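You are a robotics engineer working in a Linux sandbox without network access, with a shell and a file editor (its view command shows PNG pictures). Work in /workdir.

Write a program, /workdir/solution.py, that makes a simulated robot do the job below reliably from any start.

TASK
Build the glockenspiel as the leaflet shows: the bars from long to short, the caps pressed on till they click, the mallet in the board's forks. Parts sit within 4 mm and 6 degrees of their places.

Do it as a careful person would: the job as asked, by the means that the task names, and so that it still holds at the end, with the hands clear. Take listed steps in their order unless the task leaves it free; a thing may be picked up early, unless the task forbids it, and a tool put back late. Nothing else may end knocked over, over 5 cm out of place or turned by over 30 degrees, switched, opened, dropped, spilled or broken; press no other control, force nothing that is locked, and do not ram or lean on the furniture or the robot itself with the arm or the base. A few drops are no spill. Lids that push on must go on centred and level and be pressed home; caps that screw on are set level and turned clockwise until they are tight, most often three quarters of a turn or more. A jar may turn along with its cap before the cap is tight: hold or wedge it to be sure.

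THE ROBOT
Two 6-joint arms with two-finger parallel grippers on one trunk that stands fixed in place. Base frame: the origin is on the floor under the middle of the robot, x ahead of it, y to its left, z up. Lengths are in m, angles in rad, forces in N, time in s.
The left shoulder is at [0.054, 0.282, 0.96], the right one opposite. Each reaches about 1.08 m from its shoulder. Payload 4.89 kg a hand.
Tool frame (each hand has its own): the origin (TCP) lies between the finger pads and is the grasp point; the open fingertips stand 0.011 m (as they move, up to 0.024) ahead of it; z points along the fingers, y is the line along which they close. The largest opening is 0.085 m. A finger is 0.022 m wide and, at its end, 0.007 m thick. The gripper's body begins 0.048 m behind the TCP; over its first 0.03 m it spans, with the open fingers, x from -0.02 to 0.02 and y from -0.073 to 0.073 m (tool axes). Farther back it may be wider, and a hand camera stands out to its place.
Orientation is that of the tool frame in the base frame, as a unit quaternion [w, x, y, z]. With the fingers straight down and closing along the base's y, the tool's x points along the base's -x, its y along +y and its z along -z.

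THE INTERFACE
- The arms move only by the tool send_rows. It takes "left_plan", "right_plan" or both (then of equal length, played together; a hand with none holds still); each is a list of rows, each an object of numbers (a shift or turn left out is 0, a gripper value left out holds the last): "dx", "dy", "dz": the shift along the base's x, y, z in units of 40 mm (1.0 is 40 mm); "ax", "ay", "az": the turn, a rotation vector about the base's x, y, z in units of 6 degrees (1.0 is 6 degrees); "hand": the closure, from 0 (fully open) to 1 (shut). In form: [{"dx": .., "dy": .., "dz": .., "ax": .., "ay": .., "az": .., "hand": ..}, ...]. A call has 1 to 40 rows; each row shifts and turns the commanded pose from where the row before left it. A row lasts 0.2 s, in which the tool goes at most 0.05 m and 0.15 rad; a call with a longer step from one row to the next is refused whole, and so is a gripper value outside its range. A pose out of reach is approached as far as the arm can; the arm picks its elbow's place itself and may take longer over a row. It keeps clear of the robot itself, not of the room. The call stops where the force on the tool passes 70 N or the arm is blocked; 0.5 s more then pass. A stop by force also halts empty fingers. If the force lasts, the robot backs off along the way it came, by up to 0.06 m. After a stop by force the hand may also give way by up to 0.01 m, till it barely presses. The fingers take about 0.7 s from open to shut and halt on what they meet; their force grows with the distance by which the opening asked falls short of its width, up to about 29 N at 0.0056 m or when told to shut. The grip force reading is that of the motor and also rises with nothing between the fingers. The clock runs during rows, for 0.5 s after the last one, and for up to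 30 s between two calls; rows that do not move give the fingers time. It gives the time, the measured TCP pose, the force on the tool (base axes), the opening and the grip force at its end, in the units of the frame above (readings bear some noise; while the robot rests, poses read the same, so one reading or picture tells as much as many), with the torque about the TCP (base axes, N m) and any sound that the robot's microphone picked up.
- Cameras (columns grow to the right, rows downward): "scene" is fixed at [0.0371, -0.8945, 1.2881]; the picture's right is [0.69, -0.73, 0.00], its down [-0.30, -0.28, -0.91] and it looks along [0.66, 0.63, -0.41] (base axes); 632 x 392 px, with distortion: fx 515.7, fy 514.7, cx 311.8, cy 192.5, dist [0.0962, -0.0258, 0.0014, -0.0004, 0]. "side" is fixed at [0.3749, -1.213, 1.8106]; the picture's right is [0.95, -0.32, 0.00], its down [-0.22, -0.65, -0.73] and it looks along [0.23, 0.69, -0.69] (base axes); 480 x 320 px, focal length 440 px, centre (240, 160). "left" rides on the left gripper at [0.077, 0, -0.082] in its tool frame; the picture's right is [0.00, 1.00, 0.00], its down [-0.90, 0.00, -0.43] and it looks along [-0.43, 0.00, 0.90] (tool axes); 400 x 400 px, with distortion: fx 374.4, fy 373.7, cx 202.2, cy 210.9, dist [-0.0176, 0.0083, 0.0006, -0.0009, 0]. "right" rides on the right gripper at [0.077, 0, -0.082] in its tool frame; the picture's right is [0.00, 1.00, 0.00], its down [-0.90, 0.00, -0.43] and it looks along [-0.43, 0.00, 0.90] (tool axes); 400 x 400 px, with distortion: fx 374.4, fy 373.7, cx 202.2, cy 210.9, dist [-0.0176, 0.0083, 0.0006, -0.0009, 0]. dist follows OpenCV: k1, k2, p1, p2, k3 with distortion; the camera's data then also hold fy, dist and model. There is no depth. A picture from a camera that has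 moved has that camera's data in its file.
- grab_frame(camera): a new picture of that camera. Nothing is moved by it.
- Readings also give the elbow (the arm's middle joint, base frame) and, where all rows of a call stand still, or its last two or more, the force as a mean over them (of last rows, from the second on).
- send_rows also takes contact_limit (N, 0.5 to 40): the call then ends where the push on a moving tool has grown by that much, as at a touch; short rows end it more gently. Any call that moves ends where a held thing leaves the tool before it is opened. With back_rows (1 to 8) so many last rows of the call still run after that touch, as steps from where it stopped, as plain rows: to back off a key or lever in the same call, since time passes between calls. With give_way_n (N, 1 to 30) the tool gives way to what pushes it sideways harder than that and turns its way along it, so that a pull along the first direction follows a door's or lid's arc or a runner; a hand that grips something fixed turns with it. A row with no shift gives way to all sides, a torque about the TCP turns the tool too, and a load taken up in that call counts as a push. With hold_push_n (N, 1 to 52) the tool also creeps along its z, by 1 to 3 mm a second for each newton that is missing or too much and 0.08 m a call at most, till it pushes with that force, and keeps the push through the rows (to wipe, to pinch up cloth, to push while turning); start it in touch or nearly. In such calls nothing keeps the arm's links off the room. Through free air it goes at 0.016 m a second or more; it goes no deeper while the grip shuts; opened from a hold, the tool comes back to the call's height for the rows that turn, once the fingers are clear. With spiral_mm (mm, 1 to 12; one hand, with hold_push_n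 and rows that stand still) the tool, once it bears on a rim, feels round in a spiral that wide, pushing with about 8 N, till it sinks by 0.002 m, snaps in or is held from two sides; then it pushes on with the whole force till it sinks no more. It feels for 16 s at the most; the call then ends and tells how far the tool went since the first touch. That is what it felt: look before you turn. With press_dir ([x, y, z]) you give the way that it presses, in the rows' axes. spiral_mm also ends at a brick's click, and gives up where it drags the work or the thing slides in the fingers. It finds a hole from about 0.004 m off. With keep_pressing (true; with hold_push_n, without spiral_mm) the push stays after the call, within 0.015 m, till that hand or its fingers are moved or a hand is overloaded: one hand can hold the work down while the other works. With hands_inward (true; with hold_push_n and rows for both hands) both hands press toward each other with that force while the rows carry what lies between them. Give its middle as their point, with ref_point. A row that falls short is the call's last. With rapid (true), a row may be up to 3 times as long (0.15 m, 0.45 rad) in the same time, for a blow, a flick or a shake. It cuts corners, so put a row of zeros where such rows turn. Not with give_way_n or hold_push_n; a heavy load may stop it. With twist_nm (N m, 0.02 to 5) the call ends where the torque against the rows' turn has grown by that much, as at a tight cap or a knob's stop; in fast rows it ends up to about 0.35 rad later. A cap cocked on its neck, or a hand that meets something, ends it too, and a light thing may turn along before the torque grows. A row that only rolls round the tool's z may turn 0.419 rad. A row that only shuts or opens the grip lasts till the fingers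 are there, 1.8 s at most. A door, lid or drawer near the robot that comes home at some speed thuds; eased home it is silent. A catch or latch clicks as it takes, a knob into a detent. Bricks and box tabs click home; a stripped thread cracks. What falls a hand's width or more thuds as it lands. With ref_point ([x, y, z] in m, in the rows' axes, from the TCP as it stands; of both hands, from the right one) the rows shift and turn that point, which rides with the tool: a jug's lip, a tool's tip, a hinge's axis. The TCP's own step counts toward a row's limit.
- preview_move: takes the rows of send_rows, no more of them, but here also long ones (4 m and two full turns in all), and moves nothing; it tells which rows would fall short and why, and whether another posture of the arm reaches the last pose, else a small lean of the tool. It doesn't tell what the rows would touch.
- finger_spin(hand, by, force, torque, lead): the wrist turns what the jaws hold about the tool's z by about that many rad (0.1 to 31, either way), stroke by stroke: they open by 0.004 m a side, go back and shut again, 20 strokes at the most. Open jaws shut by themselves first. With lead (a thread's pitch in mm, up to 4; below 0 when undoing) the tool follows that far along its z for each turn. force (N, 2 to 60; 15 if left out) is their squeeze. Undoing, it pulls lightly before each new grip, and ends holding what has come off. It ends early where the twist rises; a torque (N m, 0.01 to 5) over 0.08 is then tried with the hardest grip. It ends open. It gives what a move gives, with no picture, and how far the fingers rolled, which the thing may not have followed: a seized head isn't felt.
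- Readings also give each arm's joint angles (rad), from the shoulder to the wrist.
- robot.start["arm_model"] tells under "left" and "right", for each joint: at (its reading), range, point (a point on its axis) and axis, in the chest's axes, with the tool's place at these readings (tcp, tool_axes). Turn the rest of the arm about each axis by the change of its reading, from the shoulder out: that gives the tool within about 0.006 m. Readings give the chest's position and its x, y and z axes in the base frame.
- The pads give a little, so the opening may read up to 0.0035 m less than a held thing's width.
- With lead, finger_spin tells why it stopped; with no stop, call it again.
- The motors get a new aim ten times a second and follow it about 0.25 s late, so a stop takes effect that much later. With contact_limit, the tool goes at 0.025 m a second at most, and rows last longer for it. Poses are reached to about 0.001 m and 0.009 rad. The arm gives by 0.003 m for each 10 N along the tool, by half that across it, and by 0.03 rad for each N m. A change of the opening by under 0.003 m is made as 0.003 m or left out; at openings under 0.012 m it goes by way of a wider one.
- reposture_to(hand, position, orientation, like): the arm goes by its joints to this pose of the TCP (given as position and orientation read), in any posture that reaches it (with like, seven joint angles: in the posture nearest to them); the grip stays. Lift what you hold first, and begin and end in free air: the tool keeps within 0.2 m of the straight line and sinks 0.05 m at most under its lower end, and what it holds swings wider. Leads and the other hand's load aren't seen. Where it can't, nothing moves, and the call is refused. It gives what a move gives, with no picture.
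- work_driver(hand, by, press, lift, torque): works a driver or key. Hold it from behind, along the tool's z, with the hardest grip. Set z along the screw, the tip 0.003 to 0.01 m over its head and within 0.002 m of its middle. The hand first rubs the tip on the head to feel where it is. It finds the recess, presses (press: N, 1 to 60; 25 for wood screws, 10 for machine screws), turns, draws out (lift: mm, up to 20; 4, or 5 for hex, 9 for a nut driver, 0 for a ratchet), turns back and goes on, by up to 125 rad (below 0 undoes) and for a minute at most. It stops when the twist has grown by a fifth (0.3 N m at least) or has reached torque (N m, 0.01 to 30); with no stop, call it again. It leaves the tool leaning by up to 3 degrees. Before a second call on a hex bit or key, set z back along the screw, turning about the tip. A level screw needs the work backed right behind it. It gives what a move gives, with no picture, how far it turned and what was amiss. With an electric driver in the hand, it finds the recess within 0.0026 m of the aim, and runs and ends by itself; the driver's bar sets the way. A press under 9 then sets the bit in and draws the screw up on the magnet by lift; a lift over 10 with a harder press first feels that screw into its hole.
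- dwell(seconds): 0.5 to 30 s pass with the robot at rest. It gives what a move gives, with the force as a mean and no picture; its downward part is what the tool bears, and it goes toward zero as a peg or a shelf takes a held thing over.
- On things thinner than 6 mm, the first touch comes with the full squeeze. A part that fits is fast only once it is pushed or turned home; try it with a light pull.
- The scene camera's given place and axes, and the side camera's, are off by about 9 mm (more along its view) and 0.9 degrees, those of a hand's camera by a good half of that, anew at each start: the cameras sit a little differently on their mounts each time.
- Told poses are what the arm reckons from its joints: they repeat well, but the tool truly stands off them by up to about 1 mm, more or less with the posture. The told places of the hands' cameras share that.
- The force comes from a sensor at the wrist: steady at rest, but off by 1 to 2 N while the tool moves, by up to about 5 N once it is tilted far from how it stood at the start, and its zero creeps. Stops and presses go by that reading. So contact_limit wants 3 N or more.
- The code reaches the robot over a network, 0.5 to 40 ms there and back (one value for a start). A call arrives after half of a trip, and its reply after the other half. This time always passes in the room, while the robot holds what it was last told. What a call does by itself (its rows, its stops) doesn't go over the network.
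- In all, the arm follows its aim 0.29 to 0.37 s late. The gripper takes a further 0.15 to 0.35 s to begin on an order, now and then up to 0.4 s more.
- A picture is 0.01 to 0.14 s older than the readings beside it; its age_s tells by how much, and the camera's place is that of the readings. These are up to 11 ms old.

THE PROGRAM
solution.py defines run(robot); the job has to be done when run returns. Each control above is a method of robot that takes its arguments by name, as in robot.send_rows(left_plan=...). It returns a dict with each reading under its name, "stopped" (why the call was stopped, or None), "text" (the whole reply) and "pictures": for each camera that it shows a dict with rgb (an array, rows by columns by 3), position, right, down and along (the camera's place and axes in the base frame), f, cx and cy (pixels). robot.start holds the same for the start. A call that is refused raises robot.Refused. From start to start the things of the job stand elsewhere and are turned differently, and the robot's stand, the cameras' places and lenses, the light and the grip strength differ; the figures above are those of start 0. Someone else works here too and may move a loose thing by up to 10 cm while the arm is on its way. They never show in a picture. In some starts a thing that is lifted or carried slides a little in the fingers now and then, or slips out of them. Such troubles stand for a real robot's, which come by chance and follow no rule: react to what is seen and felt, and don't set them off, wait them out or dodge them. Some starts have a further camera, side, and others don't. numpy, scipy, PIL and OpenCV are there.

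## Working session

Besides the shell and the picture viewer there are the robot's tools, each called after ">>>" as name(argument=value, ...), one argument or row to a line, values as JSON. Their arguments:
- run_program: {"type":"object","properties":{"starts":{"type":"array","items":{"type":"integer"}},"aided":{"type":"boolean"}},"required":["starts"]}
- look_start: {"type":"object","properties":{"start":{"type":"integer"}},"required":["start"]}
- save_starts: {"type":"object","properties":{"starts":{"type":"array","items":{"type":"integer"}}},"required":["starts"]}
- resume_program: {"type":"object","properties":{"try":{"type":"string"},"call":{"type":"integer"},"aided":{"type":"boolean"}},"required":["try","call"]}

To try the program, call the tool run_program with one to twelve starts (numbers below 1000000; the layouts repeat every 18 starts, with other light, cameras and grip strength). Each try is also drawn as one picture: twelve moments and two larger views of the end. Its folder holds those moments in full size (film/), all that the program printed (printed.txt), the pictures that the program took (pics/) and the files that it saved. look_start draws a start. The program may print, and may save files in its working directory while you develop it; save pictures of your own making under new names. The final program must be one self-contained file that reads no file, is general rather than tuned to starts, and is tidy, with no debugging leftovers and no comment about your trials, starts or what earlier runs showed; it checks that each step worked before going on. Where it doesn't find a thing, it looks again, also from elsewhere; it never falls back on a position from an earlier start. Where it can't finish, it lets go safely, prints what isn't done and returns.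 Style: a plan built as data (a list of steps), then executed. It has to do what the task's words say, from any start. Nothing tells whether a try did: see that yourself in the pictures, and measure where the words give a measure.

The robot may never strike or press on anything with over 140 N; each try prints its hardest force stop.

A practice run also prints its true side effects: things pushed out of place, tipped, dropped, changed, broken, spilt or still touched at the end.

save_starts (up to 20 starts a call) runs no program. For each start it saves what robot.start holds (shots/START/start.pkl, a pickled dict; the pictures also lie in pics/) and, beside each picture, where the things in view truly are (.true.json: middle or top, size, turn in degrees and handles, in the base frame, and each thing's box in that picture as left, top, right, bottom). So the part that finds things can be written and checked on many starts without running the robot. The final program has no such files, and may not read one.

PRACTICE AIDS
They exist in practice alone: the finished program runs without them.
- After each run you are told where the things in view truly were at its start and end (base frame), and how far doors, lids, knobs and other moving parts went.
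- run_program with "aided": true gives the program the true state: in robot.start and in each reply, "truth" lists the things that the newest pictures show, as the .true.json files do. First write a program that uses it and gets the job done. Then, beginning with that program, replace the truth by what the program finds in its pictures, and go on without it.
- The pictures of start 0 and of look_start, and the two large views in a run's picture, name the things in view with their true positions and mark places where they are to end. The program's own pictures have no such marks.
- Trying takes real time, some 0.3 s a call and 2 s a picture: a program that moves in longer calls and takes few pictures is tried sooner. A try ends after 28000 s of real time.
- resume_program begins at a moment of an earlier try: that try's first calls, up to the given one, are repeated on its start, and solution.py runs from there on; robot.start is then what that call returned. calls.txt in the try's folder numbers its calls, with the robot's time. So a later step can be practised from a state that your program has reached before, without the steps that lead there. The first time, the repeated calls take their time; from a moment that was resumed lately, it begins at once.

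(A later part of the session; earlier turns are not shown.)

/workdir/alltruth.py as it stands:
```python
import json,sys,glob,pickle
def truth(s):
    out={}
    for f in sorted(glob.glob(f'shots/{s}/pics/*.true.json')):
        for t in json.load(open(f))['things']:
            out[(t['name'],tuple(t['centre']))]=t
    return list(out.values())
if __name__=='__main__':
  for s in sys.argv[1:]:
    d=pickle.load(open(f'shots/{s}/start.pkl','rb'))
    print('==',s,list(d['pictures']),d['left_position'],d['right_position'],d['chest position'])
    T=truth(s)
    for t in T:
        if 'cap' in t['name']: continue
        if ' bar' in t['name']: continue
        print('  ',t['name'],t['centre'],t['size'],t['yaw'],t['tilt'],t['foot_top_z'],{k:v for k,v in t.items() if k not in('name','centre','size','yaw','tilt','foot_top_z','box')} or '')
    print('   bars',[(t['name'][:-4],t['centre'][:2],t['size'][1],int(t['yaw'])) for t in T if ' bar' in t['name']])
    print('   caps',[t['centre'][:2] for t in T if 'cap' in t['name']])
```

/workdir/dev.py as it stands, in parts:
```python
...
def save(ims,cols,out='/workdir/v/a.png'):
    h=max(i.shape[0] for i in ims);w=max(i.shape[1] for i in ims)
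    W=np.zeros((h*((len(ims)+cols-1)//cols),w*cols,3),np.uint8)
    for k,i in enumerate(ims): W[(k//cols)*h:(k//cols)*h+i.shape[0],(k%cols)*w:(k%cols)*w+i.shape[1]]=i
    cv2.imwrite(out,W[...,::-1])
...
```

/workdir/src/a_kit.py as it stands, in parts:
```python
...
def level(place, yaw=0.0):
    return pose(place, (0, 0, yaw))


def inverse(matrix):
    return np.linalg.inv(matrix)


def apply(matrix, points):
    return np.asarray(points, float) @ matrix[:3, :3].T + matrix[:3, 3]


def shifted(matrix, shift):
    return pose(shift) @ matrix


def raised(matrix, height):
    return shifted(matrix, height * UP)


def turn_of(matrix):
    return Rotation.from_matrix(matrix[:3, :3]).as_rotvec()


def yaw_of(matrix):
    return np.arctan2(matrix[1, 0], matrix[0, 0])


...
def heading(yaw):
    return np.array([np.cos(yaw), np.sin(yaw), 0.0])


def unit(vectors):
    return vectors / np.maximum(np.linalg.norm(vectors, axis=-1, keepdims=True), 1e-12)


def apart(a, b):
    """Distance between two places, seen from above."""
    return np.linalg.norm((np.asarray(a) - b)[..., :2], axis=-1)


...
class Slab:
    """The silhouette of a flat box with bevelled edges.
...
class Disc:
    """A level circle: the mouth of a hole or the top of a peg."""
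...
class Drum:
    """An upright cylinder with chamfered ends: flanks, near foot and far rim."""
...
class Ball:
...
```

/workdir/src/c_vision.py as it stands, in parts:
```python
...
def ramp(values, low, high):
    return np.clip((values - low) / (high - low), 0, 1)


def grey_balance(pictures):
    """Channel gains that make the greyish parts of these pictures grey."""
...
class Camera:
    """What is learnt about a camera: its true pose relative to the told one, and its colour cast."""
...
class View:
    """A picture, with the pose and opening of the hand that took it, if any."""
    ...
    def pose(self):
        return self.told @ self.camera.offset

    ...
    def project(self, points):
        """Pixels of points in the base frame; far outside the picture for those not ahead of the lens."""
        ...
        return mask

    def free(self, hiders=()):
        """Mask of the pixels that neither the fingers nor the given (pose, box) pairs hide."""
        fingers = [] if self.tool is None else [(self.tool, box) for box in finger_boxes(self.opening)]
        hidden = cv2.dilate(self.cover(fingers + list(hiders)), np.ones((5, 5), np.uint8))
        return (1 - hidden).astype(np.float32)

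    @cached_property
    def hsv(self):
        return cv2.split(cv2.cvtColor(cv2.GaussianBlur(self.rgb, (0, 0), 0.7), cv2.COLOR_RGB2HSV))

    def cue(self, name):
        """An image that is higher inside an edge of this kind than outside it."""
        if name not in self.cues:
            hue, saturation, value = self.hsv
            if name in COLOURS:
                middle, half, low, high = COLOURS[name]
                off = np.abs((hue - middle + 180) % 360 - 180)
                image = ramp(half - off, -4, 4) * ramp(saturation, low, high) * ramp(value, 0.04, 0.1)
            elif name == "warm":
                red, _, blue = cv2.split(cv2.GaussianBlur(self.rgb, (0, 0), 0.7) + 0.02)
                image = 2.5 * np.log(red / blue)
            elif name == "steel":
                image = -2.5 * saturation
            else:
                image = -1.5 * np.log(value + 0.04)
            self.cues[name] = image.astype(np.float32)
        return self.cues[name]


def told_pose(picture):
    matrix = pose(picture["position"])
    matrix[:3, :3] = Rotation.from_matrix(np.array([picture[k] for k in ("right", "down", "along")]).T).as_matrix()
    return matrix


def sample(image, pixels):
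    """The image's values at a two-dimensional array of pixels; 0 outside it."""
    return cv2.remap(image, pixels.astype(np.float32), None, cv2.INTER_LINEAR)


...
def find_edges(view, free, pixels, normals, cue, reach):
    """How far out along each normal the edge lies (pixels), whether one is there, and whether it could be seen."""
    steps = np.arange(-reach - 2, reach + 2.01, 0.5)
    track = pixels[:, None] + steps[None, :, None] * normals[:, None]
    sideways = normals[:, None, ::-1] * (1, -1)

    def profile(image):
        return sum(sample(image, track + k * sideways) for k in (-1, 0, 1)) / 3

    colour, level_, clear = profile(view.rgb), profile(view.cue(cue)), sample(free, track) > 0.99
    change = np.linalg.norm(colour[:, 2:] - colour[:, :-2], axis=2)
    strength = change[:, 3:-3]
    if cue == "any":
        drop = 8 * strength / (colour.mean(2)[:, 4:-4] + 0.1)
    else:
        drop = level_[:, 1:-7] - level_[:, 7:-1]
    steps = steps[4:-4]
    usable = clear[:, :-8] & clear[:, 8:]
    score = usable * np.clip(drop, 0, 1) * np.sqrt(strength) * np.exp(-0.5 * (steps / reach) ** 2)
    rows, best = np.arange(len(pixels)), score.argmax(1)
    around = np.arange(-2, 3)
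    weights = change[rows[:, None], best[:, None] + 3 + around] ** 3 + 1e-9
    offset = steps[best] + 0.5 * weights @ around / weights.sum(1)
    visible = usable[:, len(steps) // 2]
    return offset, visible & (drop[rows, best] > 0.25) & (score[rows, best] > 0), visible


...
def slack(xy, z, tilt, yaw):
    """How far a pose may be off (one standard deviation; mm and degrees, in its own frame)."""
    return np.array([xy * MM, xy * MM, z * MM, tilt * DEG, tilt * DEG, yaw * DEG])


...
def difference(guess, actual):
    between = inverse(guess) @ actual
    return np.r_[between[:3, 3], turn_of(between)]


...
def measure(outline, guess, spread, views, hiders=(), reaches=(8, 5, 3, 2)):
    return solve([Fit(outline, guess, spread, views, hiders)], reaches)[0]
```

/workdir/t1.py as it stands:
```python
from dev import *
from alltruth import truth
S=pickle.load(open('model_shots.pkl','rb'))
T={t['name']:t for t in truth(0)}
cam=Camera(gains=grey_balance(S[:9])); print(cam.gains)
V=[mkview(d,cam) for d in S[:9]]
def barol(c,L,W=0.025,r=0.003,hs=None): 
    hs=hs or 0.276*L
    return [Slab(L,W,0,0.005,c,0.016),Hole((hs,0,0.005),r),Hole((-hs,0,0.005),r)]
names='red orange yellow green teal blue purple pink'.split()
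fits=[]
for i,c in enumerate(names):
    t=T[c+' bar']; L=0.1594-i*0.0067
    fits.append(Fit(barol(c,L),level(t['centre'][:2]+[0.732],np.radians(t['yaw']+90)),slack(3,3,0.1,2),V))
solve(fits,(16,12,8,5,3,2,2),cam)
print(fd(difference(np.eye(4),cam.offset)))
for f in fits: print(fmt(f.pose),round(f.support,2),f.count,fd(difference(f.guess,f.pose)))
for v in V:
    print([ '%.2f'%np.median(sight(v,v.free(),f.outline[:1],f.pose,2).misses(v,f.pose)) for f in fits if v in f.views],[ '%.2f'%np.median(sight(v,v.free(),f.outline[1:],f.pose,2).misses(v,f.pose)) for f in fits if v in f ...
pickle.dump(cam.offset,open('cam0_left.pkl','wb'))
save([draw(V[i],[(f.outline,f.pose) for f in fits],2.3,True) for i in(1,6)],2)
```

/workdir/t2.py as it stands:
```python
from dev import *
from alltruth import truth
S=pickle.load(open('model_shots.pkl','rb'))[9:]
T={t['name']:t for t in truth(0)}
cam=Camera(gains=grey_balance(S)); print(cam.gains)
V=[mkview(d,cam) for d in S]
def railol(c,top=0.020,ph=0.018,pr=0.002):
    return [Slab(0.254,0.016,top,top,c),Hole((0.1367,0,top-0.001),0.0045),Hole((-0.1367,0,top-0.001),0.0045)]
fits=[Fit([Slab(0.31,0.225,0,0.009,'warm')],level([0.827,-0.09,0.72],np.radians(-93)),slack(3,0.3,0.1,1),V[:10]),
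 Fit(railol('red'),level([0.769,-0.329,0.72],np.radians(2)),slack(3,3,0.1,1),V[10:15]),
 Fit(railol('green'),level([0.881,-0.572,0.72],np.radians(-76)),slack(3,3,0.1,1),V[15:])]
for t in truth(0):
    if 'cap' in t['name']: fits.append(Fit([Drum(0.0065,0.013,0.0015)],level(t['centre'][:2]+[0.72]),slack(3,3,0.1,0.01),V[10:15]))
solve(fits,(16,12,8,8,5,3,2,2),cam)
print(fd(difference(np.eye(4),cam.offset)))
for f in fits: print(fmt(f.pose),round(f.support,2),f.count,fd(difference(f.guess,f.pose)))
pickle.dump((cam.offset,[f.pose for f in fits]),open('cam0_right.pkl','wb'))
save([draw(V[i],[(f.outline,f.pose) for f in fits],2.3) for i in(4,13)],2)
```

```bash
cd /workdir && cat > src/b_parts.py <<'EOF'


# ---------------------------------------------------------------- the kit
# The board's frame has x from the long bars to the short ones and y from the forks to the back.
# Every other part has x along its length. Origins lie in the undersides; the mallet's is on its axis.

BAR_COLOURS = ("red", "orange", "yellow", "green", "teal", "blue", "purple", "pink")
BOARD_TOP, FELT_TOP, BAR_TOP, CAP_TOP = 9.5, 21.5, 5.0, 13.0
BAR_PITCH, BAR_MIDDLE = 32.0, 17.8
RAIL_SPREAD, RAIL_SLANT = 37.5, 3.32 * DEG
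PEG_X, FORK_X, FORK_Y = 136.0, 55.0, -95.0
PIN_TOPS = {"red": 38.0, "green": 32.0}
PIN_XS = [(index - 3.5) * BAR_PITCH / np.cos(RAIL_SLANT) for index in range(8)]
HALF_TURNS = (0.0, np.pi)


def mm(*values):
    return np.array(values, float) * MM


@dataclass
class Patch:
    """The coloured face by which a part is told from above."""
    colour: str
    length: float
    width: float
    height: float


@dataclass
class Hold:
    """How a part is taken: its width between the pads, the heights that they cover, and the choices left."""
    width: float
    low: float
    high: float
    offsets: tuple = (0.0,)
    turns: tuple = HALF_TURNS


@dataclass(eq=False)
class Part:
    """A part of the kit. `rests` are heights over the table at which it may lie, `seat` is its place on the board."""
    name: str
    outline: list
    boxes: list
    patch: Patch = None
    hold: Hold = None
    seat: np.ndarray = None
    rests: tuple = (0.0,)
    pose: np.ndarray = None
    fitted: bool = False

    def room(self, frame=None):
        return [(self.pose if frame is None else frame, box) for box in self.boxes]


def make_board():
    forks = [mm((x - 5, x + 5), (FORK_Y - 9, FORK_Y + 9), (0, 31)) for x in (-FORK_X, FORK_X)]
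    return Part("board", [Slab(*mm(310, 225, 0, BOARD_TOP), "warm", bevel=2.3 * MM)],
                [mm((-155, 155), (-112.5, 112.5), (0, BOARD_TOP))] + forks, Patch("wood", *mm(310, 225, BOARD_TOP)))


def make_rail(colour, side):
    """The rail with this felt, at the back (side 1) or the front (side -1)."""
    top = PIN_TOPS[colour]
    outline = [Slab(*mm(254.4, 15.6, FELT_TOP, FELT_TOP), colour)]
    outline += [Disc(mm(x, 0, 20), 4.75 * MM) for x in (-136.2, 136.2)]
    outline += [Rod(mm(x, 0, top - 7), mm(x, 0, top - 1.5), 2 * MM, "any") for x in PIN_XS]
    boxes = [mm((-147, 147), (-8, 8), (0, FELT_TOP))] + [mm((x - 2, x + 2), (-2, 2), (0, top)) for x in PIN_XS]
    return Part(f"{colour} rail", outline, boxes, Patch(colour, *mm(254, 16, FELT_TOP)),
                Hold(*mm(16, 7, 20), offsets=mm(0, -30, -60)),
                level(mm(0, BAR_MIDDLE + side * RAIL_SPREAD, BOARD_TOP), -side * RAIL_SLANT), mm(0, BOARD_TOP))


def pin_place(index):
    """Where bar number `index` lies along the board, and how far its holes are from its middle (mm)."""
    x = (index - 3.5) * BAR_PITCH
    return x, RAIL_SPREAD - x * np.tan(RAIL_SLANT)


def make_bar(index):
    colour, length = BAR_COLOURS[index], 159.4 - 6.72 * index
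    x, hole = pin_place(index)
    outline = [Slab(*mm(length, 25, 0, BAR_TOP), colour, blur=0.016)]
    outline += [Disc(mm(end * hole, 0, BAR_TOP), 3 * MM) for end in (-1, 1)]
    return Part(f"{colour} bar", outline, [mm((-length / 2, length / 2), (-12.5, 12.5), (0, BAR_TOP))],
                Patch(colour, *mm(length, 25, BAR_TOP)), Hold(*mm(25, -1.5, BAR_TOP)),
                level(mm(x, BAR_MIDDLE, BOARD_TOP + FELT_TOP), np.pi / 2), mm(12, 0, BOARD_TOP + FELT_TOP))


def make_cap(index):
    x, hole = pin_place(index)
    return Part(f"cap {index + 1}", [Drum(*mm(6.5, CAP_TOP, 1.5))], [mm((-6.5, 6.5), (-6.5, 6.5), (0, CAP_TOP))],
                Patch("black", *mm(13, 13, CAP_TOP / 2)), Hold(*mm(13, 3, CAP_TOP), turns=np.arange(24) * 15 * DEG),
                level(mm(x, BAR_MIDDLE + hole, BOARD_TOP + FELT_TOP + BAR_TOP)))


def make_mallet():
    outline = [Ball(mm(91, 0, 0), 11 * MM, "red"), Rod(mm(-100, 0, 0), mm(78, 0, 0), 3.5 * MM, "any")]
    boxes = [mm((-102, 80), (-3.5, 3.5), (-3.5, 3.5)), mm((80, 102), (-11, 11), (-11, 11))]
    return Part("mallet", outline, boxes, Patch("red", *mm(22, 22, 0)), Hold(*mm(7, -6, 6), mm(20, -20), (0.0,)),
                level(mm(0, FORK_Y, 24)), mm(22, 8))


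# ---------------------------------------------------------------- the hand

FULL_OPENING = 85 * MM
PAD_HALF, PAD_LENGTH = 11 * MM, 38 * MM
BODY_BOXES = [mm((-20, 20), (-73, 73), (-78, -48)), mm((-55, 60), (-45, 45), (-170, -68)),
              mm((60, 108), (-18, 18), (-115, -68)), mm((-60, 120), (-70, 70), (-300, -185))]


def tip_reach(opening):
    """How far the fingertips stand ahead of the TCP."""
    return np.interp(opening / MM, (17, 25, 34, 42, 59, 85), (24.0, 23.7, 23.0, 22.0, 19.0, 11.0)) * MM


def finger_boxes(opening):
    """Boxes (x, y and z ranges in the tool frame) round the pads, their carriers and the links."""
    gap, tip = opening / 2 / MM, tip_reach(opening) / MM
    one_side = [((-11, 11), (gap, gap + 7.5), (tip - 38, tip)),
                ((-8, 8), (gap + 7, gap + 15), (tip - 38, tip - 9)),
                ((-14, 14), (gap, gap + 20), (tip - 55, tip - 36)),
                ((-14, 14), (gap + 15, gap + 45), (tip - 70, tip - 42))]
    return [mm(x, (sign * y[0], sign * y[1]), z) for x, y, z in one_side for sign in (-1, 1)]


def stance(yaw, lean=0.0, cant=0.0):
    """The tool's turn with the fingers down, leaning ahead along `yaw` and canted sideways; the camera is behind."""
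    return level((0, 0, 0), yaw) @ pose(turn=(cant, 0, 0)) @ pose(turn=(0, np.pi - lean, 0))
EOF
python3 - <<'EOF'
s=open('/workdir/src/c_vision.py').read()
s=s.replace("colour, level_, clear = profile(view.rgb), profile(view.cue(cue)), sample(free, track) > 0.99","colour, inside, clear = profile(view.linear), profile(view.cue(cue)), sample(free, track) > 0.99")
s=s.replace("drop = 8 * strength / (colour.mean(2)[:, 4:-4] + 0.1)","drop = 3.5 * strength / (colour.mean(2)[:, 4:-4] + 0.02)")
s=s.replace("drop = level_[:, 1:-7] - level_[:, 7:-1]","drop = inside[:, 1:-7] - inside[:, 7:-1]")
s=s.replace("np.clip(drop, 0, 1) * np.sqrt(strength) *","np.clip(drop, 0, 1) * strength ** 0.3 *")
s=s.replace('''    @cached_property
    def hsv(self):''','''    @cached_property
    def linear(self):
        """The picture in linear light, in which blurred edges keep their places."""
        return self.rgb ** 2.2

    @cached_property
    def hsv(self):''')
s=s.replace('''            elif name == "steel":
                image = -2.5 * saturation
''','''            elif name == "black":
                around = cv2.medianBlur(np.uint8(np.clip(value, 0, 1) * 255), 61) / 255
                image = ramp(-value / (around + 0.01), -0.75, -0.55) * ramp(-saturation, -0.45, -0.3)
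''')
open('/workdir/src/c_vision.py','w').write(s)
EOF
cat > src/d_finding.py <<'EOF'


# ---------------------------------------------------------------- finding parts

def top_view(views, cue, centre, reach, cell):
    """The cue on a level grid round `centre`, averaged over the views, and where it was seen at all."""
    ticks = np.arange(-reach, reach, cell)
    grid = centre + np.stack([*np.meshgrid(ticks, ticks), np.zeros((len(ticks),) * 2)], -1)
    total, weight = np.zeros((2, *grid.shape[:2]), np.float32)
    for view in views:
        pixels = view.project(grid)
        seen = sample(view.free(), pixels)
        total += seen * sample(view.cue(cue), pixels)
        weight += seen
    return grid, total / np.maximum(weight, 1e-3), np.minimum(weight, 1)


def stencil(patch, yaw, cell):
    """Weights that sum to one over a patch, and those over a rim round it."""
    rim = max(6 * MM, patch.width / 12)
    count = int(np.hypot(patch.length / 2 + rim, patch.width / 2 + rim) / cell) + 2
    x, y = np.meshgrid(*[np.arange(-count, count + 1) * cell] * 2)
    along, across = x * np.cos(yaw) + y * np.sin(yaw), y * np.cos(yaw) - x * np.sin(yaw)
    if patch.length == patch.width:
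        beyond = np.hypot(x, y) - patch.width / 2
    else:
        beyond = np.maximum(np.abs(along) - patch.length / 2, np.abs(across) - patch.width / 2)
    masks = ramp(-beyond, -cell / 2, cell / 2), (beyond > rim / 3) * (beyond < rim * 4 / 3)
    return [np.float32(mask / mask.sum()) for mask in masks]


def spot(patch, views, centre, reach, most=3, least=0.3):
    """The poses round `centre`, at its height, at which the patch shows best in the views."""
    cell = max(2 * MM, patch.width / 50)
    grid, image, seen = top_view(views, patch.colour, centre + patch.height * UP, reach, cell)
    yaws = np.arange(0, np.pi, 4 * DEG) if patch.length > patch.width else [0.0]
    best, best_yaw = np.full(image.shape, -1, np.float32), np.zeros(image.shape)
    for yaw in yaws:
        inner, outer = (cv2.filter2D(image, -1, weights, borderType=cv2.BORDER_CONSTANT)
                        for weights in stencil(patch, yaw, cell))
        best_yaw[inner - outer > best] = yaw
        best = np.maximum(best, inner - outer)
    poses = []
    while len(poses) < most and best.max() > least:
        peak = np.unravel_index(best.argmax(), best.shape)
        poses.append(level(grid[peak] - patch.height * UP, best_yaw[peak]))
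        best[apart(grid, grid[peak]) < max(patch.width, patch.length / 4)] = -1
    return poses
EOF
cat > src/e_arms.py <<'EOF'


# ---------------------------------------------------------------- the arms

ROW_SHIFT, ROW_TURN, CALL_ROWS = 40 * MM, 6 * DEG, 40
FLANGE, WRIST_SIDE, WRIST_AHEAD = 0.242, 0.134, 0.1
MOST_STRETCH, MOST_ROLL = 0.808, 160 * DEG


class Trouble(Exception):
    """Something went wrong that another try may mend."""


def between(start, end, share):
    """The pose this share of the way from one pose to another."""
    matrix = pose(turn=share * turn_of(end @ inverse(start))) @ start
    matrix[:3, 3] = start[:3, 3] + share * (end - start)[:3, 3]
    return matrix


def rows_between(start, end, pace):
    """Rows that lead straight from one pose to another; at pace 1 they are as long as is still smooth."""
    shift, turn = (end - start)[:3, 3] / ROW_SHIFT, turn_of(end @ inverse(start)) / ROW_TURN
    count = int(max(np.linalg.norm(shift), np.linalg.norm(turn) / 1.25) / pace) + 1
    return [dict(zip(("dx", "dy", "dz", "ax", "ay", "az"), (np.r_[shift, turn] / count).tolist()))] * count


class Arm:
    """One arm with its gripper and camera."""

    def __init__(self, robot, side):
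        self.robot, self.side, self.reading = robot, side, robot.start
        self.sign = 1 if side == "left" else -1
        self.base = np.add(robot.start["chest position"], robot.start["arm_model"][side]["point"][0])
        self.home = shifted(stance(0.0), self.base + (0.38, self.sign * 0.03, 0.17))
        self.camera = Camera()
        self.mount = inverse(self.tool) @ told_pose(robot.start["pictures"][side])

    def read(self, name):
        return self.reading[f"{self.side}_{name}"]

    @property
    def tool(self):
        return pose(self.read("position"), Rotation.from_quat(np.roll(self.read("orientation"), -1)).as_rotvec())

    @property
    def opening(self):
        return self.read("width")

    def posture(self, tool):
        """How far the arm is stretched, and its wrist rolled, with the tool at this pose."""
        wrist = tool[:3, 3] - FLANGE * tool[:3, 2] - self.base
        swing = np.arctan2(wrist[1], wrist[0]) + self.sign * np.arcsin(min(1, WRIST_SIDE / np.hypot(*wrist[:2])))
        link = unit(np.cross(tool[:3, 2], heading(swing + np.pi / 2)))
        forearm_end = wrist - WRIST_AHEAD * link
        return np.hypot(forearm_end @ heading(swing), forearm_end[2]), np.arctan2(link @ tool[:3, 1], -link @ tool[:3, 0])

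    def reaches(self, tool):
        stretch, roll = self.posture(tool)
        return stretch < MOST_STRETCH and abs(roll) < MOST_ROLL

    def bearing(self, place):
        return np.arctan2(*(place - self.base)[1::-1])

    def send(self, rows, **options):
        """Play the rows; tells why they were stopped, if they were."""
        for first in range(0, len(rows), CALL_ROWS):
            plan = {f"{self.side}_plan": rows[first:first + CALL_ROWS]}
            self.reading = self.robot.send_rows(**plan, **options)
            if self.reading["stopped"]:
                return self.reading["stopped"]
        return None

    def move(self, *poses, pace=1.0, opening=None, **options):
        """Go straight from pose to pose, setting the opening on the way if one is given."""
        rows = [row for leg in zip((self.tool, *poses), poses) for row in rows_between(*leg, pace)]
        if opening is not None:
            rows[0] = {**rows[0], "hand": 1 - opening / FULL_OPENING}
        return self.send(rows, **options)

    def grip(self, opening):
        self.send([{"hand": 1 - opening / FULL_OPENING}])

    def look(self):
        picture = self.robot.grab_frame(camera=self.side)["pictures"][self.side]
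        return View(picture, self.camera, self.tool, self.opening)

    def viewpoint(self, target, distance, yaw, lean, cant=0.0):
        """The tool pose at which the camera has the target in the clear middle of its picture."""
        tool = stance(yaw, lean, cant)
        return shifted(tool, target - apply(tool @ self.mount, (0, -0.08 * distance, distance)))
EOF
cat > build.py <<'EOF'
import glob,sys
s=''.join(open(f).read() for f in sorted(glob.glob('/workdir/src/*.py')))
for f in sys.argv[1:]: s+='\n\n'+open(f).read()
open('/workdir/solution.py','w').write(s)
EOF
sed -i 's/Hole(/Disc(/g' t1.py t2.py
cat > t9.py <<'EOF'
from dev import *
from alltruth import truth
import time
b=make_board()
for s in sorted(int(x) for x in os.listdir('shots')):
    d=pickle.load(open(f'shots/{s}/start.pkl','rb')); p=d['pictures']['scene']
    t=[t for t in truth(s) if 'board' in t['name']][0]
    v=View(p,Camera(gains=grey_balance([p]))); t0=time.time()
    c=(np.array(d['left_position'])+d['right_position'])/2; c[2]=0.72
    P=spot(b.patch,[v],c,0.8,3,0.1)
    print(s,np.round(p['position'],2),[(np.round((q[:2,3]-t['centre'][:2])*1000).tolist(),round((np.degrees(yaw_of(q))-t['yaw']+90)%180-90)) for q in P],round(time.time()-t0,2))
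EOF
python3 t9.py
```

```text
0 [ 0.04 -0.89  1.29] [([8.0, 30.0], 1), ([-460.0, -168.0], 45), ([-307.0, -339.0], 5)] 0.67
1 [ 0.2  -0.67  1.16] [([4.0, -31.0], 1), ([-324.0, -211.0], 53), ([360.0, 117.0], -3)] 0.59
2 [ 0.26 -0.91  1.16] [([-31.0, -54.0], -3), ([-328.0, -283.0], 57), ([-468.0, 675.0], 9)] 0.6
3 [ 0.01 -0.61  1.04] [([-5.0, -27.0], 0), ([269.0, -436.0], -72), ([-302.0, -90.0], -12)] 0.6
4 [ 0.16 -0.99  1.11] [([-0.0, -5.0], 2), ([-383.0, -410.0], -90), ([-558.0, 162.0], -34)] 0.56
5 [ 0.57 -1.11  1.13] [([12.0, 38.0], 0), ([-551.0, 794.0], -84), ([-380.0, -376.0], 20)] 0.56
6 [ 0.2  -0.75  1.14] [([0.0, -17.0], 0), ([-333.0, -273.0], 56), ([-445.0, 712.0], 20)] 0.55
7 [ 0.42 -0.82  1.03] [([-506.0, 712.0], 3), ([-2.0, -22.0], 3), ([-497.0, 487.0], -1)] 0.55
8 [ 0.36 -0.81  1.08] [([-3.0, -13.0], 0), ([-480.0, 644.0], 12), ([-25.0, -418.0], 84)] 0.56
9 [ 0.22 -0.82  1.12] [([-35.0, -28.0], -1), ([-390.0, -325.0], -29), ([-296.0, 269.0], -69)] 0.58
10 [ 0.23 -0.79  1.23] [([2.0, -27.0], 0), ([-335.0, -144.0], 56), ([-448.0, 725.0], 12)] 0.58
11 [ 0.5  -0.91  1.1 ] [([-17.0, -8.0], -2), ([-580.0, 604.0], 86), ([-503.0, 55.0], 6)] 0.57
12 [ 0.25 -0.82  1.2 ] [([-11.0, -9.0], 1), ([-362.0, -248.0], 53), ([-510.0, 625.0], 9)] 0.53
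13 [ 0.47 -0.85  1.08] [([1.0, -22.0], 0), ([-566.0, 694.0], 88), ([-485.0, 158.0], 8)] 0.53
14 [ 0.16 -0.73  1.14] [([-36.0, -19.0], -1), ([-355.0, -226.0], 63), ([243.0, -361.0], -65)] 0.52
15 [ 0.3  -0.9   1.15] [([-528.0, 736.0], 17), ([34.0, 39.0], 1), ([-357.0, -249.0], 81)] 0.55
16 [ 0.37 -0.9   1.21] [([19.0, 2.0], -1), ([-467.0, 731.0], -1), ([-337.0, -241.0], 87)] 0.57
17 [ 0.82 -0.5   1.15] [([-2.0, 15.0], -2), ([-33.0, -444.0], 46), ([-227.0, -160.0], -10)] 0.54
18 [ 0.5  -1.22  1.07] [([-552.0, 768.0], -87), ([2.0, 3.0], 1), ([-448.0, -465.0], 13)] 0.57
22 [ 0.13 -0.79  1.08] [([-8.0, -28.0], 2), ([-391.0, -284.0], -90), ([397.0, 89.0], 2)] 0.54
27 [ 0.38 -0.89  1.21] [([1.0, -28.0], -1), ([-561.0, 683.0], 87), ([-552.0, 400.0], 87)] 0.53
33 [ 0.06 -0.72  1.12] [([-37.0, -11.0], 1), ([-374.0, -128.0], -35), ([-298.0, 263.0], 69)] 0.53
35 [ 0.84 -0.51  1.11] [([27.0, -22.0], -2), ([-14.0, -454.0], 50), ([306.0, -305.0], 78)] 0.57
45 [ 0.32 -0.88  1.13] [([10.0, -7.0], -1), ([-512.0, 637.0], 87), ([-345.0, -313.0], -37)] 0.55
1009 [ 0.61 -0.85  1.16] [([-2.0, 6.0], 1), ([-578.0, 676.0], 85), ([-452.0, 100.0], 9)] 0.54
500003 [ 0.98 -0.49  1.04] [([5.0, -33.0], 2), ([-409.0, -294.0], 10), ([104.0, 372.0], -22)] 0.54
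```

```bash
cd /workdir && cat > d_survey.py <<'EOF'
import pickle
SURVEY = [((0, 0, 0), 0.45, 0, 0), ((0, 0.03, 0), 0.33, -50, 10), ((-0.05, 0, 0), 0.3, 0, 30), ((0, 0, 0), 0.33, 70, 10),
          ((-0.14, 0, 0), 0.33, 25, -15), ((-0.08, 0.24, 0), 0.42, 40, 0), ((0.1, 0.24, 0), 0.42, -20, 5),
          ((0.1, 0.47, 0), 0.42, 30, 5), ((-0.08, 0.47, 0), 0.42, -40, 0), ((0.27, 0.0, 0.1), 0.6, 5, 30), ((0.27, 0, 0.1), 0.6, 22, 30)]
def run(robot):
    arms=[Arm(robot,s) for s in('left','right')]
    c=(arms[0].tool+arms[1].tool)[:3,3]/2; c[2]=0.72
    for a in arms: a.move(raised(a.tool,0.06),a.home)
    p=robot.grab_frame(camera='scene')['pictures']['scene']
    v=View(p,Camera(gains=grey_balance([p]))); b=make_board()
    fits=[measure(b.outline,q,slack(20,5,1,5),[v],reaches=(6,4,3,2)) for q in spot(b.patch,[v],c,0.7,4,0.1)]
    for f in fits: print(np.round(f.pose[:3,3],3),round(f.support,2),f.count)
    B=max(fits,key=lambda f:f.support*(f.count>50)).pose
    W=level((*B[:2,3],0.72),np.arctan2(B[1,3],B[0,3]))
    out={'scene':p,'rough':B,'start':{k:v for k,v in robot.start.items() if k not in('pictures',)}}
    for a in arms:
        out[a.side]=[]
        for place,dist,yaw,lean in SURVEY:
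            t=apply(W,np.multiply(place,(1,a.sign,1)))
            for extra in range(0,50,5):
                tool=a.viewpoint(t,dist,a.bearing(t)+a.sign*yaw*(1-extra/70)*DEG,(lean+extra)*DEG)
                if a.reaches(tool) and lean+extra<=45: break
            else:
                print('skip',place); continue
            st=a.move(tool); e=difference(tool,a.tool)
            print(a.side,place,extra,np.round(tool[:3,3],2),st,np.round(np.linalg.norm(e[:3])*1000,1),np.round(np.degrees(a.posture(a.tool)[1])),np.round(np.degrees(a.read('joint angles')[6])))
            w=a.look(); out[a.side].append((w.picture,w.tool,w.opening))
        a.move(a.home)
    pickle.dump(out,open('survey.pkl','wb'))
EOF
python3 build.py d_survey.py
```

```text
(no output)
```

>>> run_program(
  starts=[18,35],
)

```text
start 18: the program ran to its end; ended at 66 s after 49 calls; force stops 0; side effects: none; picture: runs/009_start18/film.png
truly, at the start (base frame, m): glockenspiel board middle [0.827, -0.09, 0.735], turned -93.0 degrees; red felted rail middle [0.769, -0.329, 0.739], turned -178.0 degrees; green felted rail middle [0.881, -0.572, 0.736], turned -76.0 degrees; red bar middle [0.717, 0.245, 0.734], turned -98.0 degrees; orange bar middle [0.97, 0.206, 0.734], turned -90.0 degrees; yellow bar middle [0.701, 0.136, 0.734], turned -98.0 degrees; green bar middle [0.97, 0.316, 0.734], turned -90.0 degrees; teal bar middle [0.97, 0.151, 0.734], turned -90.0 degrees; blue bar middle [0.725, 0.299, 0.734], turned -98.0 degrees; purple bar middle [0.97, 0.261, 0.734], turned -90.0 degrees; pink bar middle [0.709, 0.19, 0.734], turned -98.0 degrees; mallet middle [0.662, -0.013, 0.741], turned -96.0 degrees; pin cap middle [0.677, -0.386, 0.726], turned -179.0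 degrees; pin cap middle [0.758, -0.42, 0.726], turned -43.0 degrees; pin cap middle [0.813, -0.366, 0.726], turned -170.0 degrees; pin cap middle [0.723, -0.387, 0.726], turned 35.0 degrees
truly, at the end (base frame, m): glockenspiel board middle [0.827, -0.09, 0.735], turned -93.0 degrees; red felted rail middle [0.769, -0.329, 0.739], turned -178.0 degrees; green felted rail middle [0.881, -0.572, 0.736], turned -76.0 degrees; red bar middle [0.717, 0.245, 0.734], turned -98.0 degrees; orange bar middle [0.97, 0.206, 0.734], turned -90.0 degrees; yellow bar middle [0.701, 0.136, 0.734], turned -98.0 degrees; green bar middle [0.97, 0.316, 0.734], turned -90.0 degrees; teal bar middle [0.97, 0.151, 0.734], turned -90.0 degrees; blue bar middle [0.725, 0.299, 0.734], turned -98.0 degrees; purple bar middle [0.97, 0.261, 0.734], turned -90.0 degrees; pink bar middle [0.709, 0.19, 0.734], turned -98.0 degrees; mallet middle [0.662, -0.013, 0.741], turned -96.0 degrees; pin cap middle [0.677, -0.386, 0.726], turned -179.0 degrees; pin cap middle [0.758, -0.42, 0.726], turned -43.0 degrees; pin cap middle [0.813, -0.366, 0.726], turned -170.0 degrees; pin cap middle [0.723, -0.387, 0.726], turned 35.0 degrees
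[0.284 0.577 0.714] 0.22 117
[ 0.83  -0.089  0.725] 0.85 445
[ 0.375 -0.562  0.719] 0.18 50
[ 0.302 -0.064  0.721] 0.38 181
left (0, 0, 0) 0 [ 0.76 -0.04  1.06] None 0.8 9.0 -9.0
left (0, 0.03, 0) 0 [0.82 0.02 0.94] None 0.2 65.0 -65.0
left (-0.05, 0, 0) 0 [ 0.68 -0.01  0.88] None 0.7 10.0 -10.0
left (0, 0, 0) 0 [ 0.77 -0.14  0.94] None 1.4 -68.0 69.0
left (-0.14, 0, 0) 5 [ 0.69 -0.07  0.95] None 0.5 -13.0 13.0
left (-0.08, 0.24, 0) 0 [0.71 0.13 1.03] None 0.8 -33.0 33.0
left (0.1, 0.24, 0) 0 [0.87 0.2  1.02] None 0.3 32.0 -32.0
left (0.1, 0.47, 0) 0 [0.89 0.32 1.02] None 0.9 -25.0 25.0
left (-0.08, 0.47, 0) 0 [0.75 0.44 1.03] None 0.5 55.0 -55.0
left (0.27, 0.0, 0.1) 0 [0.77 0.02 1.17] None 0.7 2.0 -2.0
left (0.27, 0, 0.1) 0 [ 0.74 -0.08  1.17] None 0.6 -23.0 23.0
right (0, 0, 0) 0 [ 0.75 -0.12  1.06] None 1.1 -10.0 -10.0
right (0, 0.03, 0) 0 [ 0.8  -0.19  0.94] None 0.7 -67.0 -67.0
right (-0.05, 0, 0) 0 [ 0.67 -0.14  0.88] None 0.8 -12.0 -12.0
right (0, 0, 0) 0 [ 0.77 -0.03  0.94] None 0.8 68.0 68.0
right (-0.14, 0, 0) 0 [ 0.71 -0.07  0.95] None 1.6 13.0 12.0
right (-0.08, 0.24, 0) 0 [ 0.66 -0.28  1.03] None 1.2 31.0 31.0
right (0.1, 0.24, 0) 0 [ 0.81 -0.38  1.02] None 0.7 -34.0 -34.0
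right (0.1, 0.47, 0) 0 [ 0.8  -0.5   1.02] None 0.8 24.0 24.0
right (-0.08, 0.47, 0) 0 [ 0.64 -0.58  1.03] None 1.1 -58.0 -58.0
right (0.27, 0.0, 0.1) 0 [ 0.75 -0.19  1.17] None 0.3 -4.0 -3.0
right (0.27, 0, 0.1) 0 [ 0.74 -0.08  1.17] None 0.7 23.0 23.0

start 35: the program ran to its end; ended at 60 s after 49 calls; force stops 0; side effects: none; picture: runs/009_start35/film.png
truly, at the start (base frame, m): glockenspiel board middle [0.66, 0.467, 0.735], turned -38.0 degrees; red felted rail middle [0.826, 0.32, 0.739], turned 47.0 degrees; green felted rail middle [0.831, 0.216, 0.736], turned 39.0 degrees; red bar middle [0.315, 0.622, 0.734], turned -46.0 degrees; orange bar middle [0.498, 0.721, 0.734], turned -51.0 degrees; yellow bar middle [0.391, 0.542, 0.734], turned -46.0 degrees; green bar middle [0.429, 0.807, 0.734], turned -51.0 degrees; teal bar middle [0.532, 0.678, 0.734], turned -51.0 degrees; blue bar middle [0.277, 0.661, 0.734], turned -46.0 degrees; purple bar middle [0.464, 0.764, 0.734], turned -51.0 degrees; pink bar middle [0.353, 0.582, 0.734], turned -46.0 degrees; mallet middle [0.524, 0.318, 0.741], turned -41.0 degrees; pin cap middle [0.718, 0.177, 0.726], turned -164.0 degrees; pin cap middle [0.676, 0.215, 0.726], turned 158.0 degrees; pin cap middle [0.943, 0.163, 0.726], turned -171.0 degrees; pin cap middle [0.83, 0.015, 0.726], turned 132.0 degrees
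truly, at the end (base frame, m): glockenspiel board middle [0.66, 0.467, 0.735], turned -38.0 degrees; red felted rail middle [0.826, 0.32, 0.739], turned 47.0 degrees; green felted rail middle [0.831, 0.216, 0.736], turned 39.0 degrees; red bar middle [0.315, 0.622, 0.734], turned -46.0 degrees; orange bar middle [0.498, 0.721, 0.734], turned -51.0 degrees; yellow bar middle [0.391, 0.542, 0.734], turned -46.0 degrees; green bar middle [0.429, 0.807, 0.734], turned -51.0 degrees; teal bar middle [0.532, 0.678, 0.734], turned -51.0 degrees; blue bar middle [0.277, 0.661, 0.734], turned -46.0 degrees; purple bar middle [0.464, 0.764, 0.734], turned -51.0 degrees; pink bar middle [0.353, 0.582, 0.734], turned -46.0 degrees; mallet middle [0.524, 0.318, 0.741], turned -41.0 degrees; pin cap middle [0.718, 0.177, 0.726], turned -164.0 degrees; pin cap middle [0.676, 0.215, 0.726], turned 158.0 degrees; pin cap middle [0.943, 0.163, 0.726], turned -171.0 degrees; pin cap middle [0.83, 0.015, 0.726], turned 132.0 degrees
[0.681 0.458 0.718] 0.99 516
[0.649 0.006 0.721] 0.1 37
[0.502 0.22  0.72 ] 0.16 81
[0.894 0.723 0.718] 0.23 122
left (0, 0, 0) 0 [0.6  0.45 1.06] None 0.5 14.0 -14.0
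left (0, 0.03, 0) 0 [0.61 0.54 0.94] None 1.1 74.0 -74.0
left (-0.05, 0, 0) 0 [0.51 0.43 0.88] None 0.4 20.0 -21.0
left (0, 0, 0) 0 [0.66 0.38 0.94] None 1.3 -68.0 68.0
left (-0.14, 0, 0) 0 [0.58 0.39 0.95] None 0.3 -8.0 8.0
left (-0.08, 0.24, 0) 0 [0.45 0.55 1.03] None 0.4 -27.0 28.0
left (0.1, 0.24, 0) 0 [0.53 0.7  1.02] None 0.9 39.0 -39.0
left (0.1, 0.47, 0) 0 [0.48 0.81 1.02] None 0.3 -23.0 23.0
left (-0.08, 0.47, 0) 0 [0.28 0.79 1.03] None 1.0 65.0 -65.0
left (0.27, 0.0, 0.1) 0 [0.56 0.5  1.17] None 1.3 8.0 -8.0
left (0.27, 0, 0.1) 0 [0.61 0.4  1.17] None 0.6 -25.0 25.0
right (0, 0, 0) 15 [0.58 0.32 1.03] None 0.6 -9.0 -9.0
right (0, 0.03, 0) 15 [0.7  0.3  0.91] None 1.4 -55.0 -55.0
right (-0.05, 0, 0) 0 [0.57 0.33 0.88] None 0.8 -8.0 -8.0
right (0, 0, 0) 25 [0.52 0.43 0.88] None 1.2 45.0 45.0
right (-0.14, 0, 0) 20 [0.52 0.34 0.94] None 96.9 41.0 41.0
right (-0.08, 0.24, 0) 5 [0.65 0.2  1.02] None 286.8 41.0 41.0
right (0.1, 0.24, 0) 15 [0.8  0.17 0.99] None 391.4 41.0 41.0
right (0.1, 0.47, 0) 15 [0.85 0.11 0.99] None 467.7 41.0 41.0
right (-0.08, 0.47, 0) 5 [ 0.84 -0.07  1.02] None 596.6 41.0 41.0
right (0.27, 0.0, 0.1) 5 [0.64 0.33 1.14] None 286.7 41.0 41.0
right (0.27, 0, 0.1) 10 [0.55 0.39 1.1 ] None 215.9 41.0 41.0
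```

View /workdir/runs/009_start35/film.png

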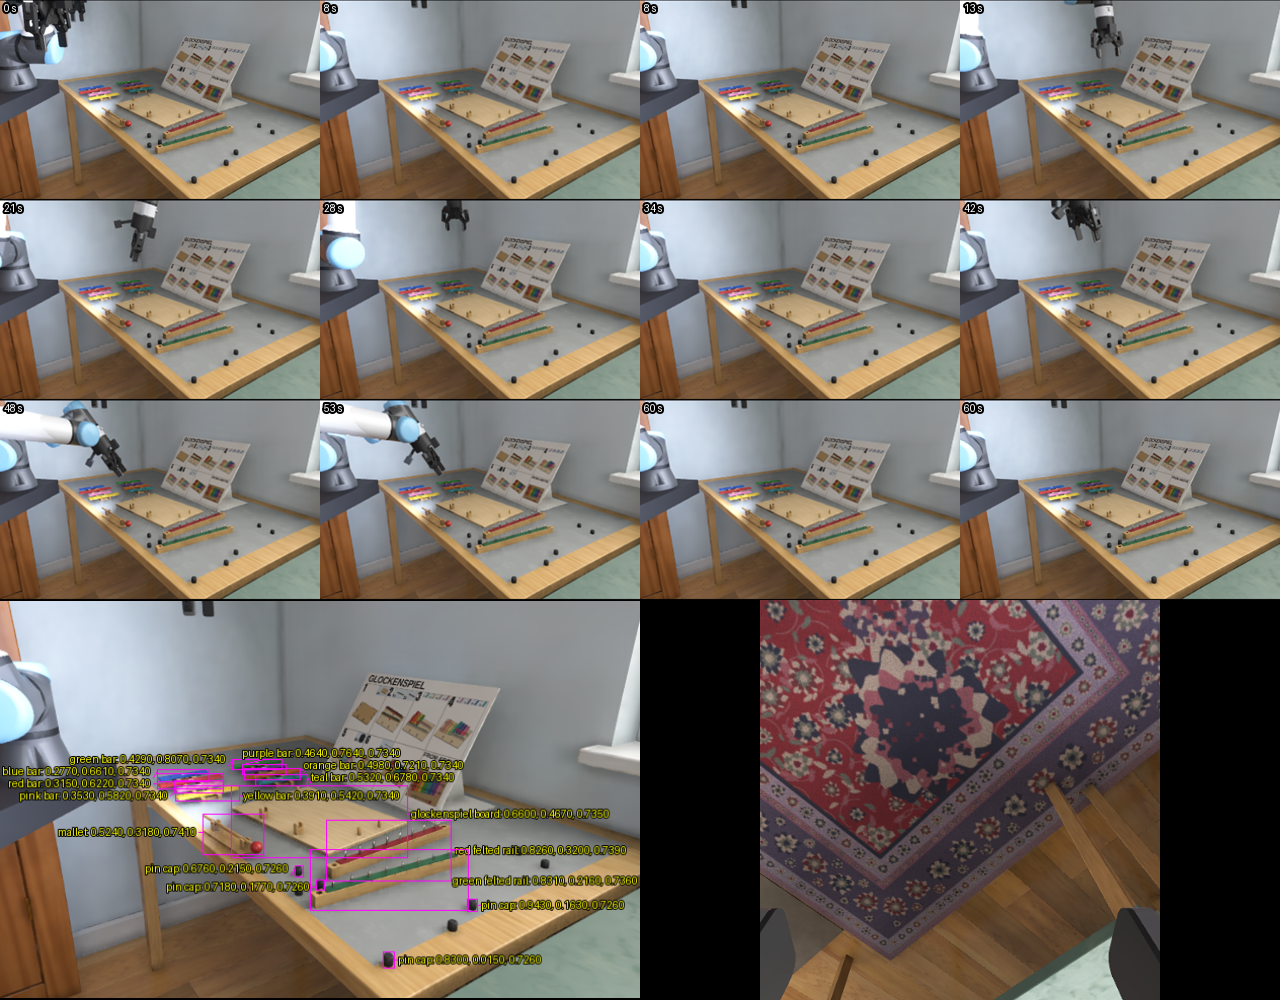

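```bash
cd /workdir && tail -20 runs/009_start35/calls.txt; ls runs/009_start35/film; python3 -c "
from PIL import Image;print(Image.open('runs/009_start35/film.png').size)"
```

```text
30 44.1 s grab_frame
31 45.8 s send_rows
32 45.9 s grab_frame
33 47.9 s send_rows
34 48.0 s grab_frame
35 49.0 s send_rows
36 49.1 s grab_frame
37 49.9 s send_rows
38 50.0 s grab_frame
39 50.8 s send_rows
40 50.9 s grab_frame
41 51.7 s send_rows
42 51.8 s grab_frame
43 52.6 s send_rows
44 52.6 s grab_frame
45 53.5 s send_rows
46 53.5 s grab_frame
47 54.4 s send_rows
48 54.4 s grab_frame
49 59.7 s send_rows
00_0s.png
01_8s.png
02_8s.png
03_13s.png
04_21s.png
05_28s.png
06_34s.png
07_42s.png
08_48s.png
09_53s.png
10_60s.png
11_60s.png
(1280, 1000)
```

```bash
cd /workdir
python3 - <<'EOF'
from dev import *
d=pickle.load(open('runs/009_start18/survey.pkl','rb'))
save([cv2.resize(p['rgb'],(320,320),interpolation=cv2.INTER_AREA) for p,_,_ in d['left']+d['right'][4:]],6)
EOF
```

```text
(no output)
```

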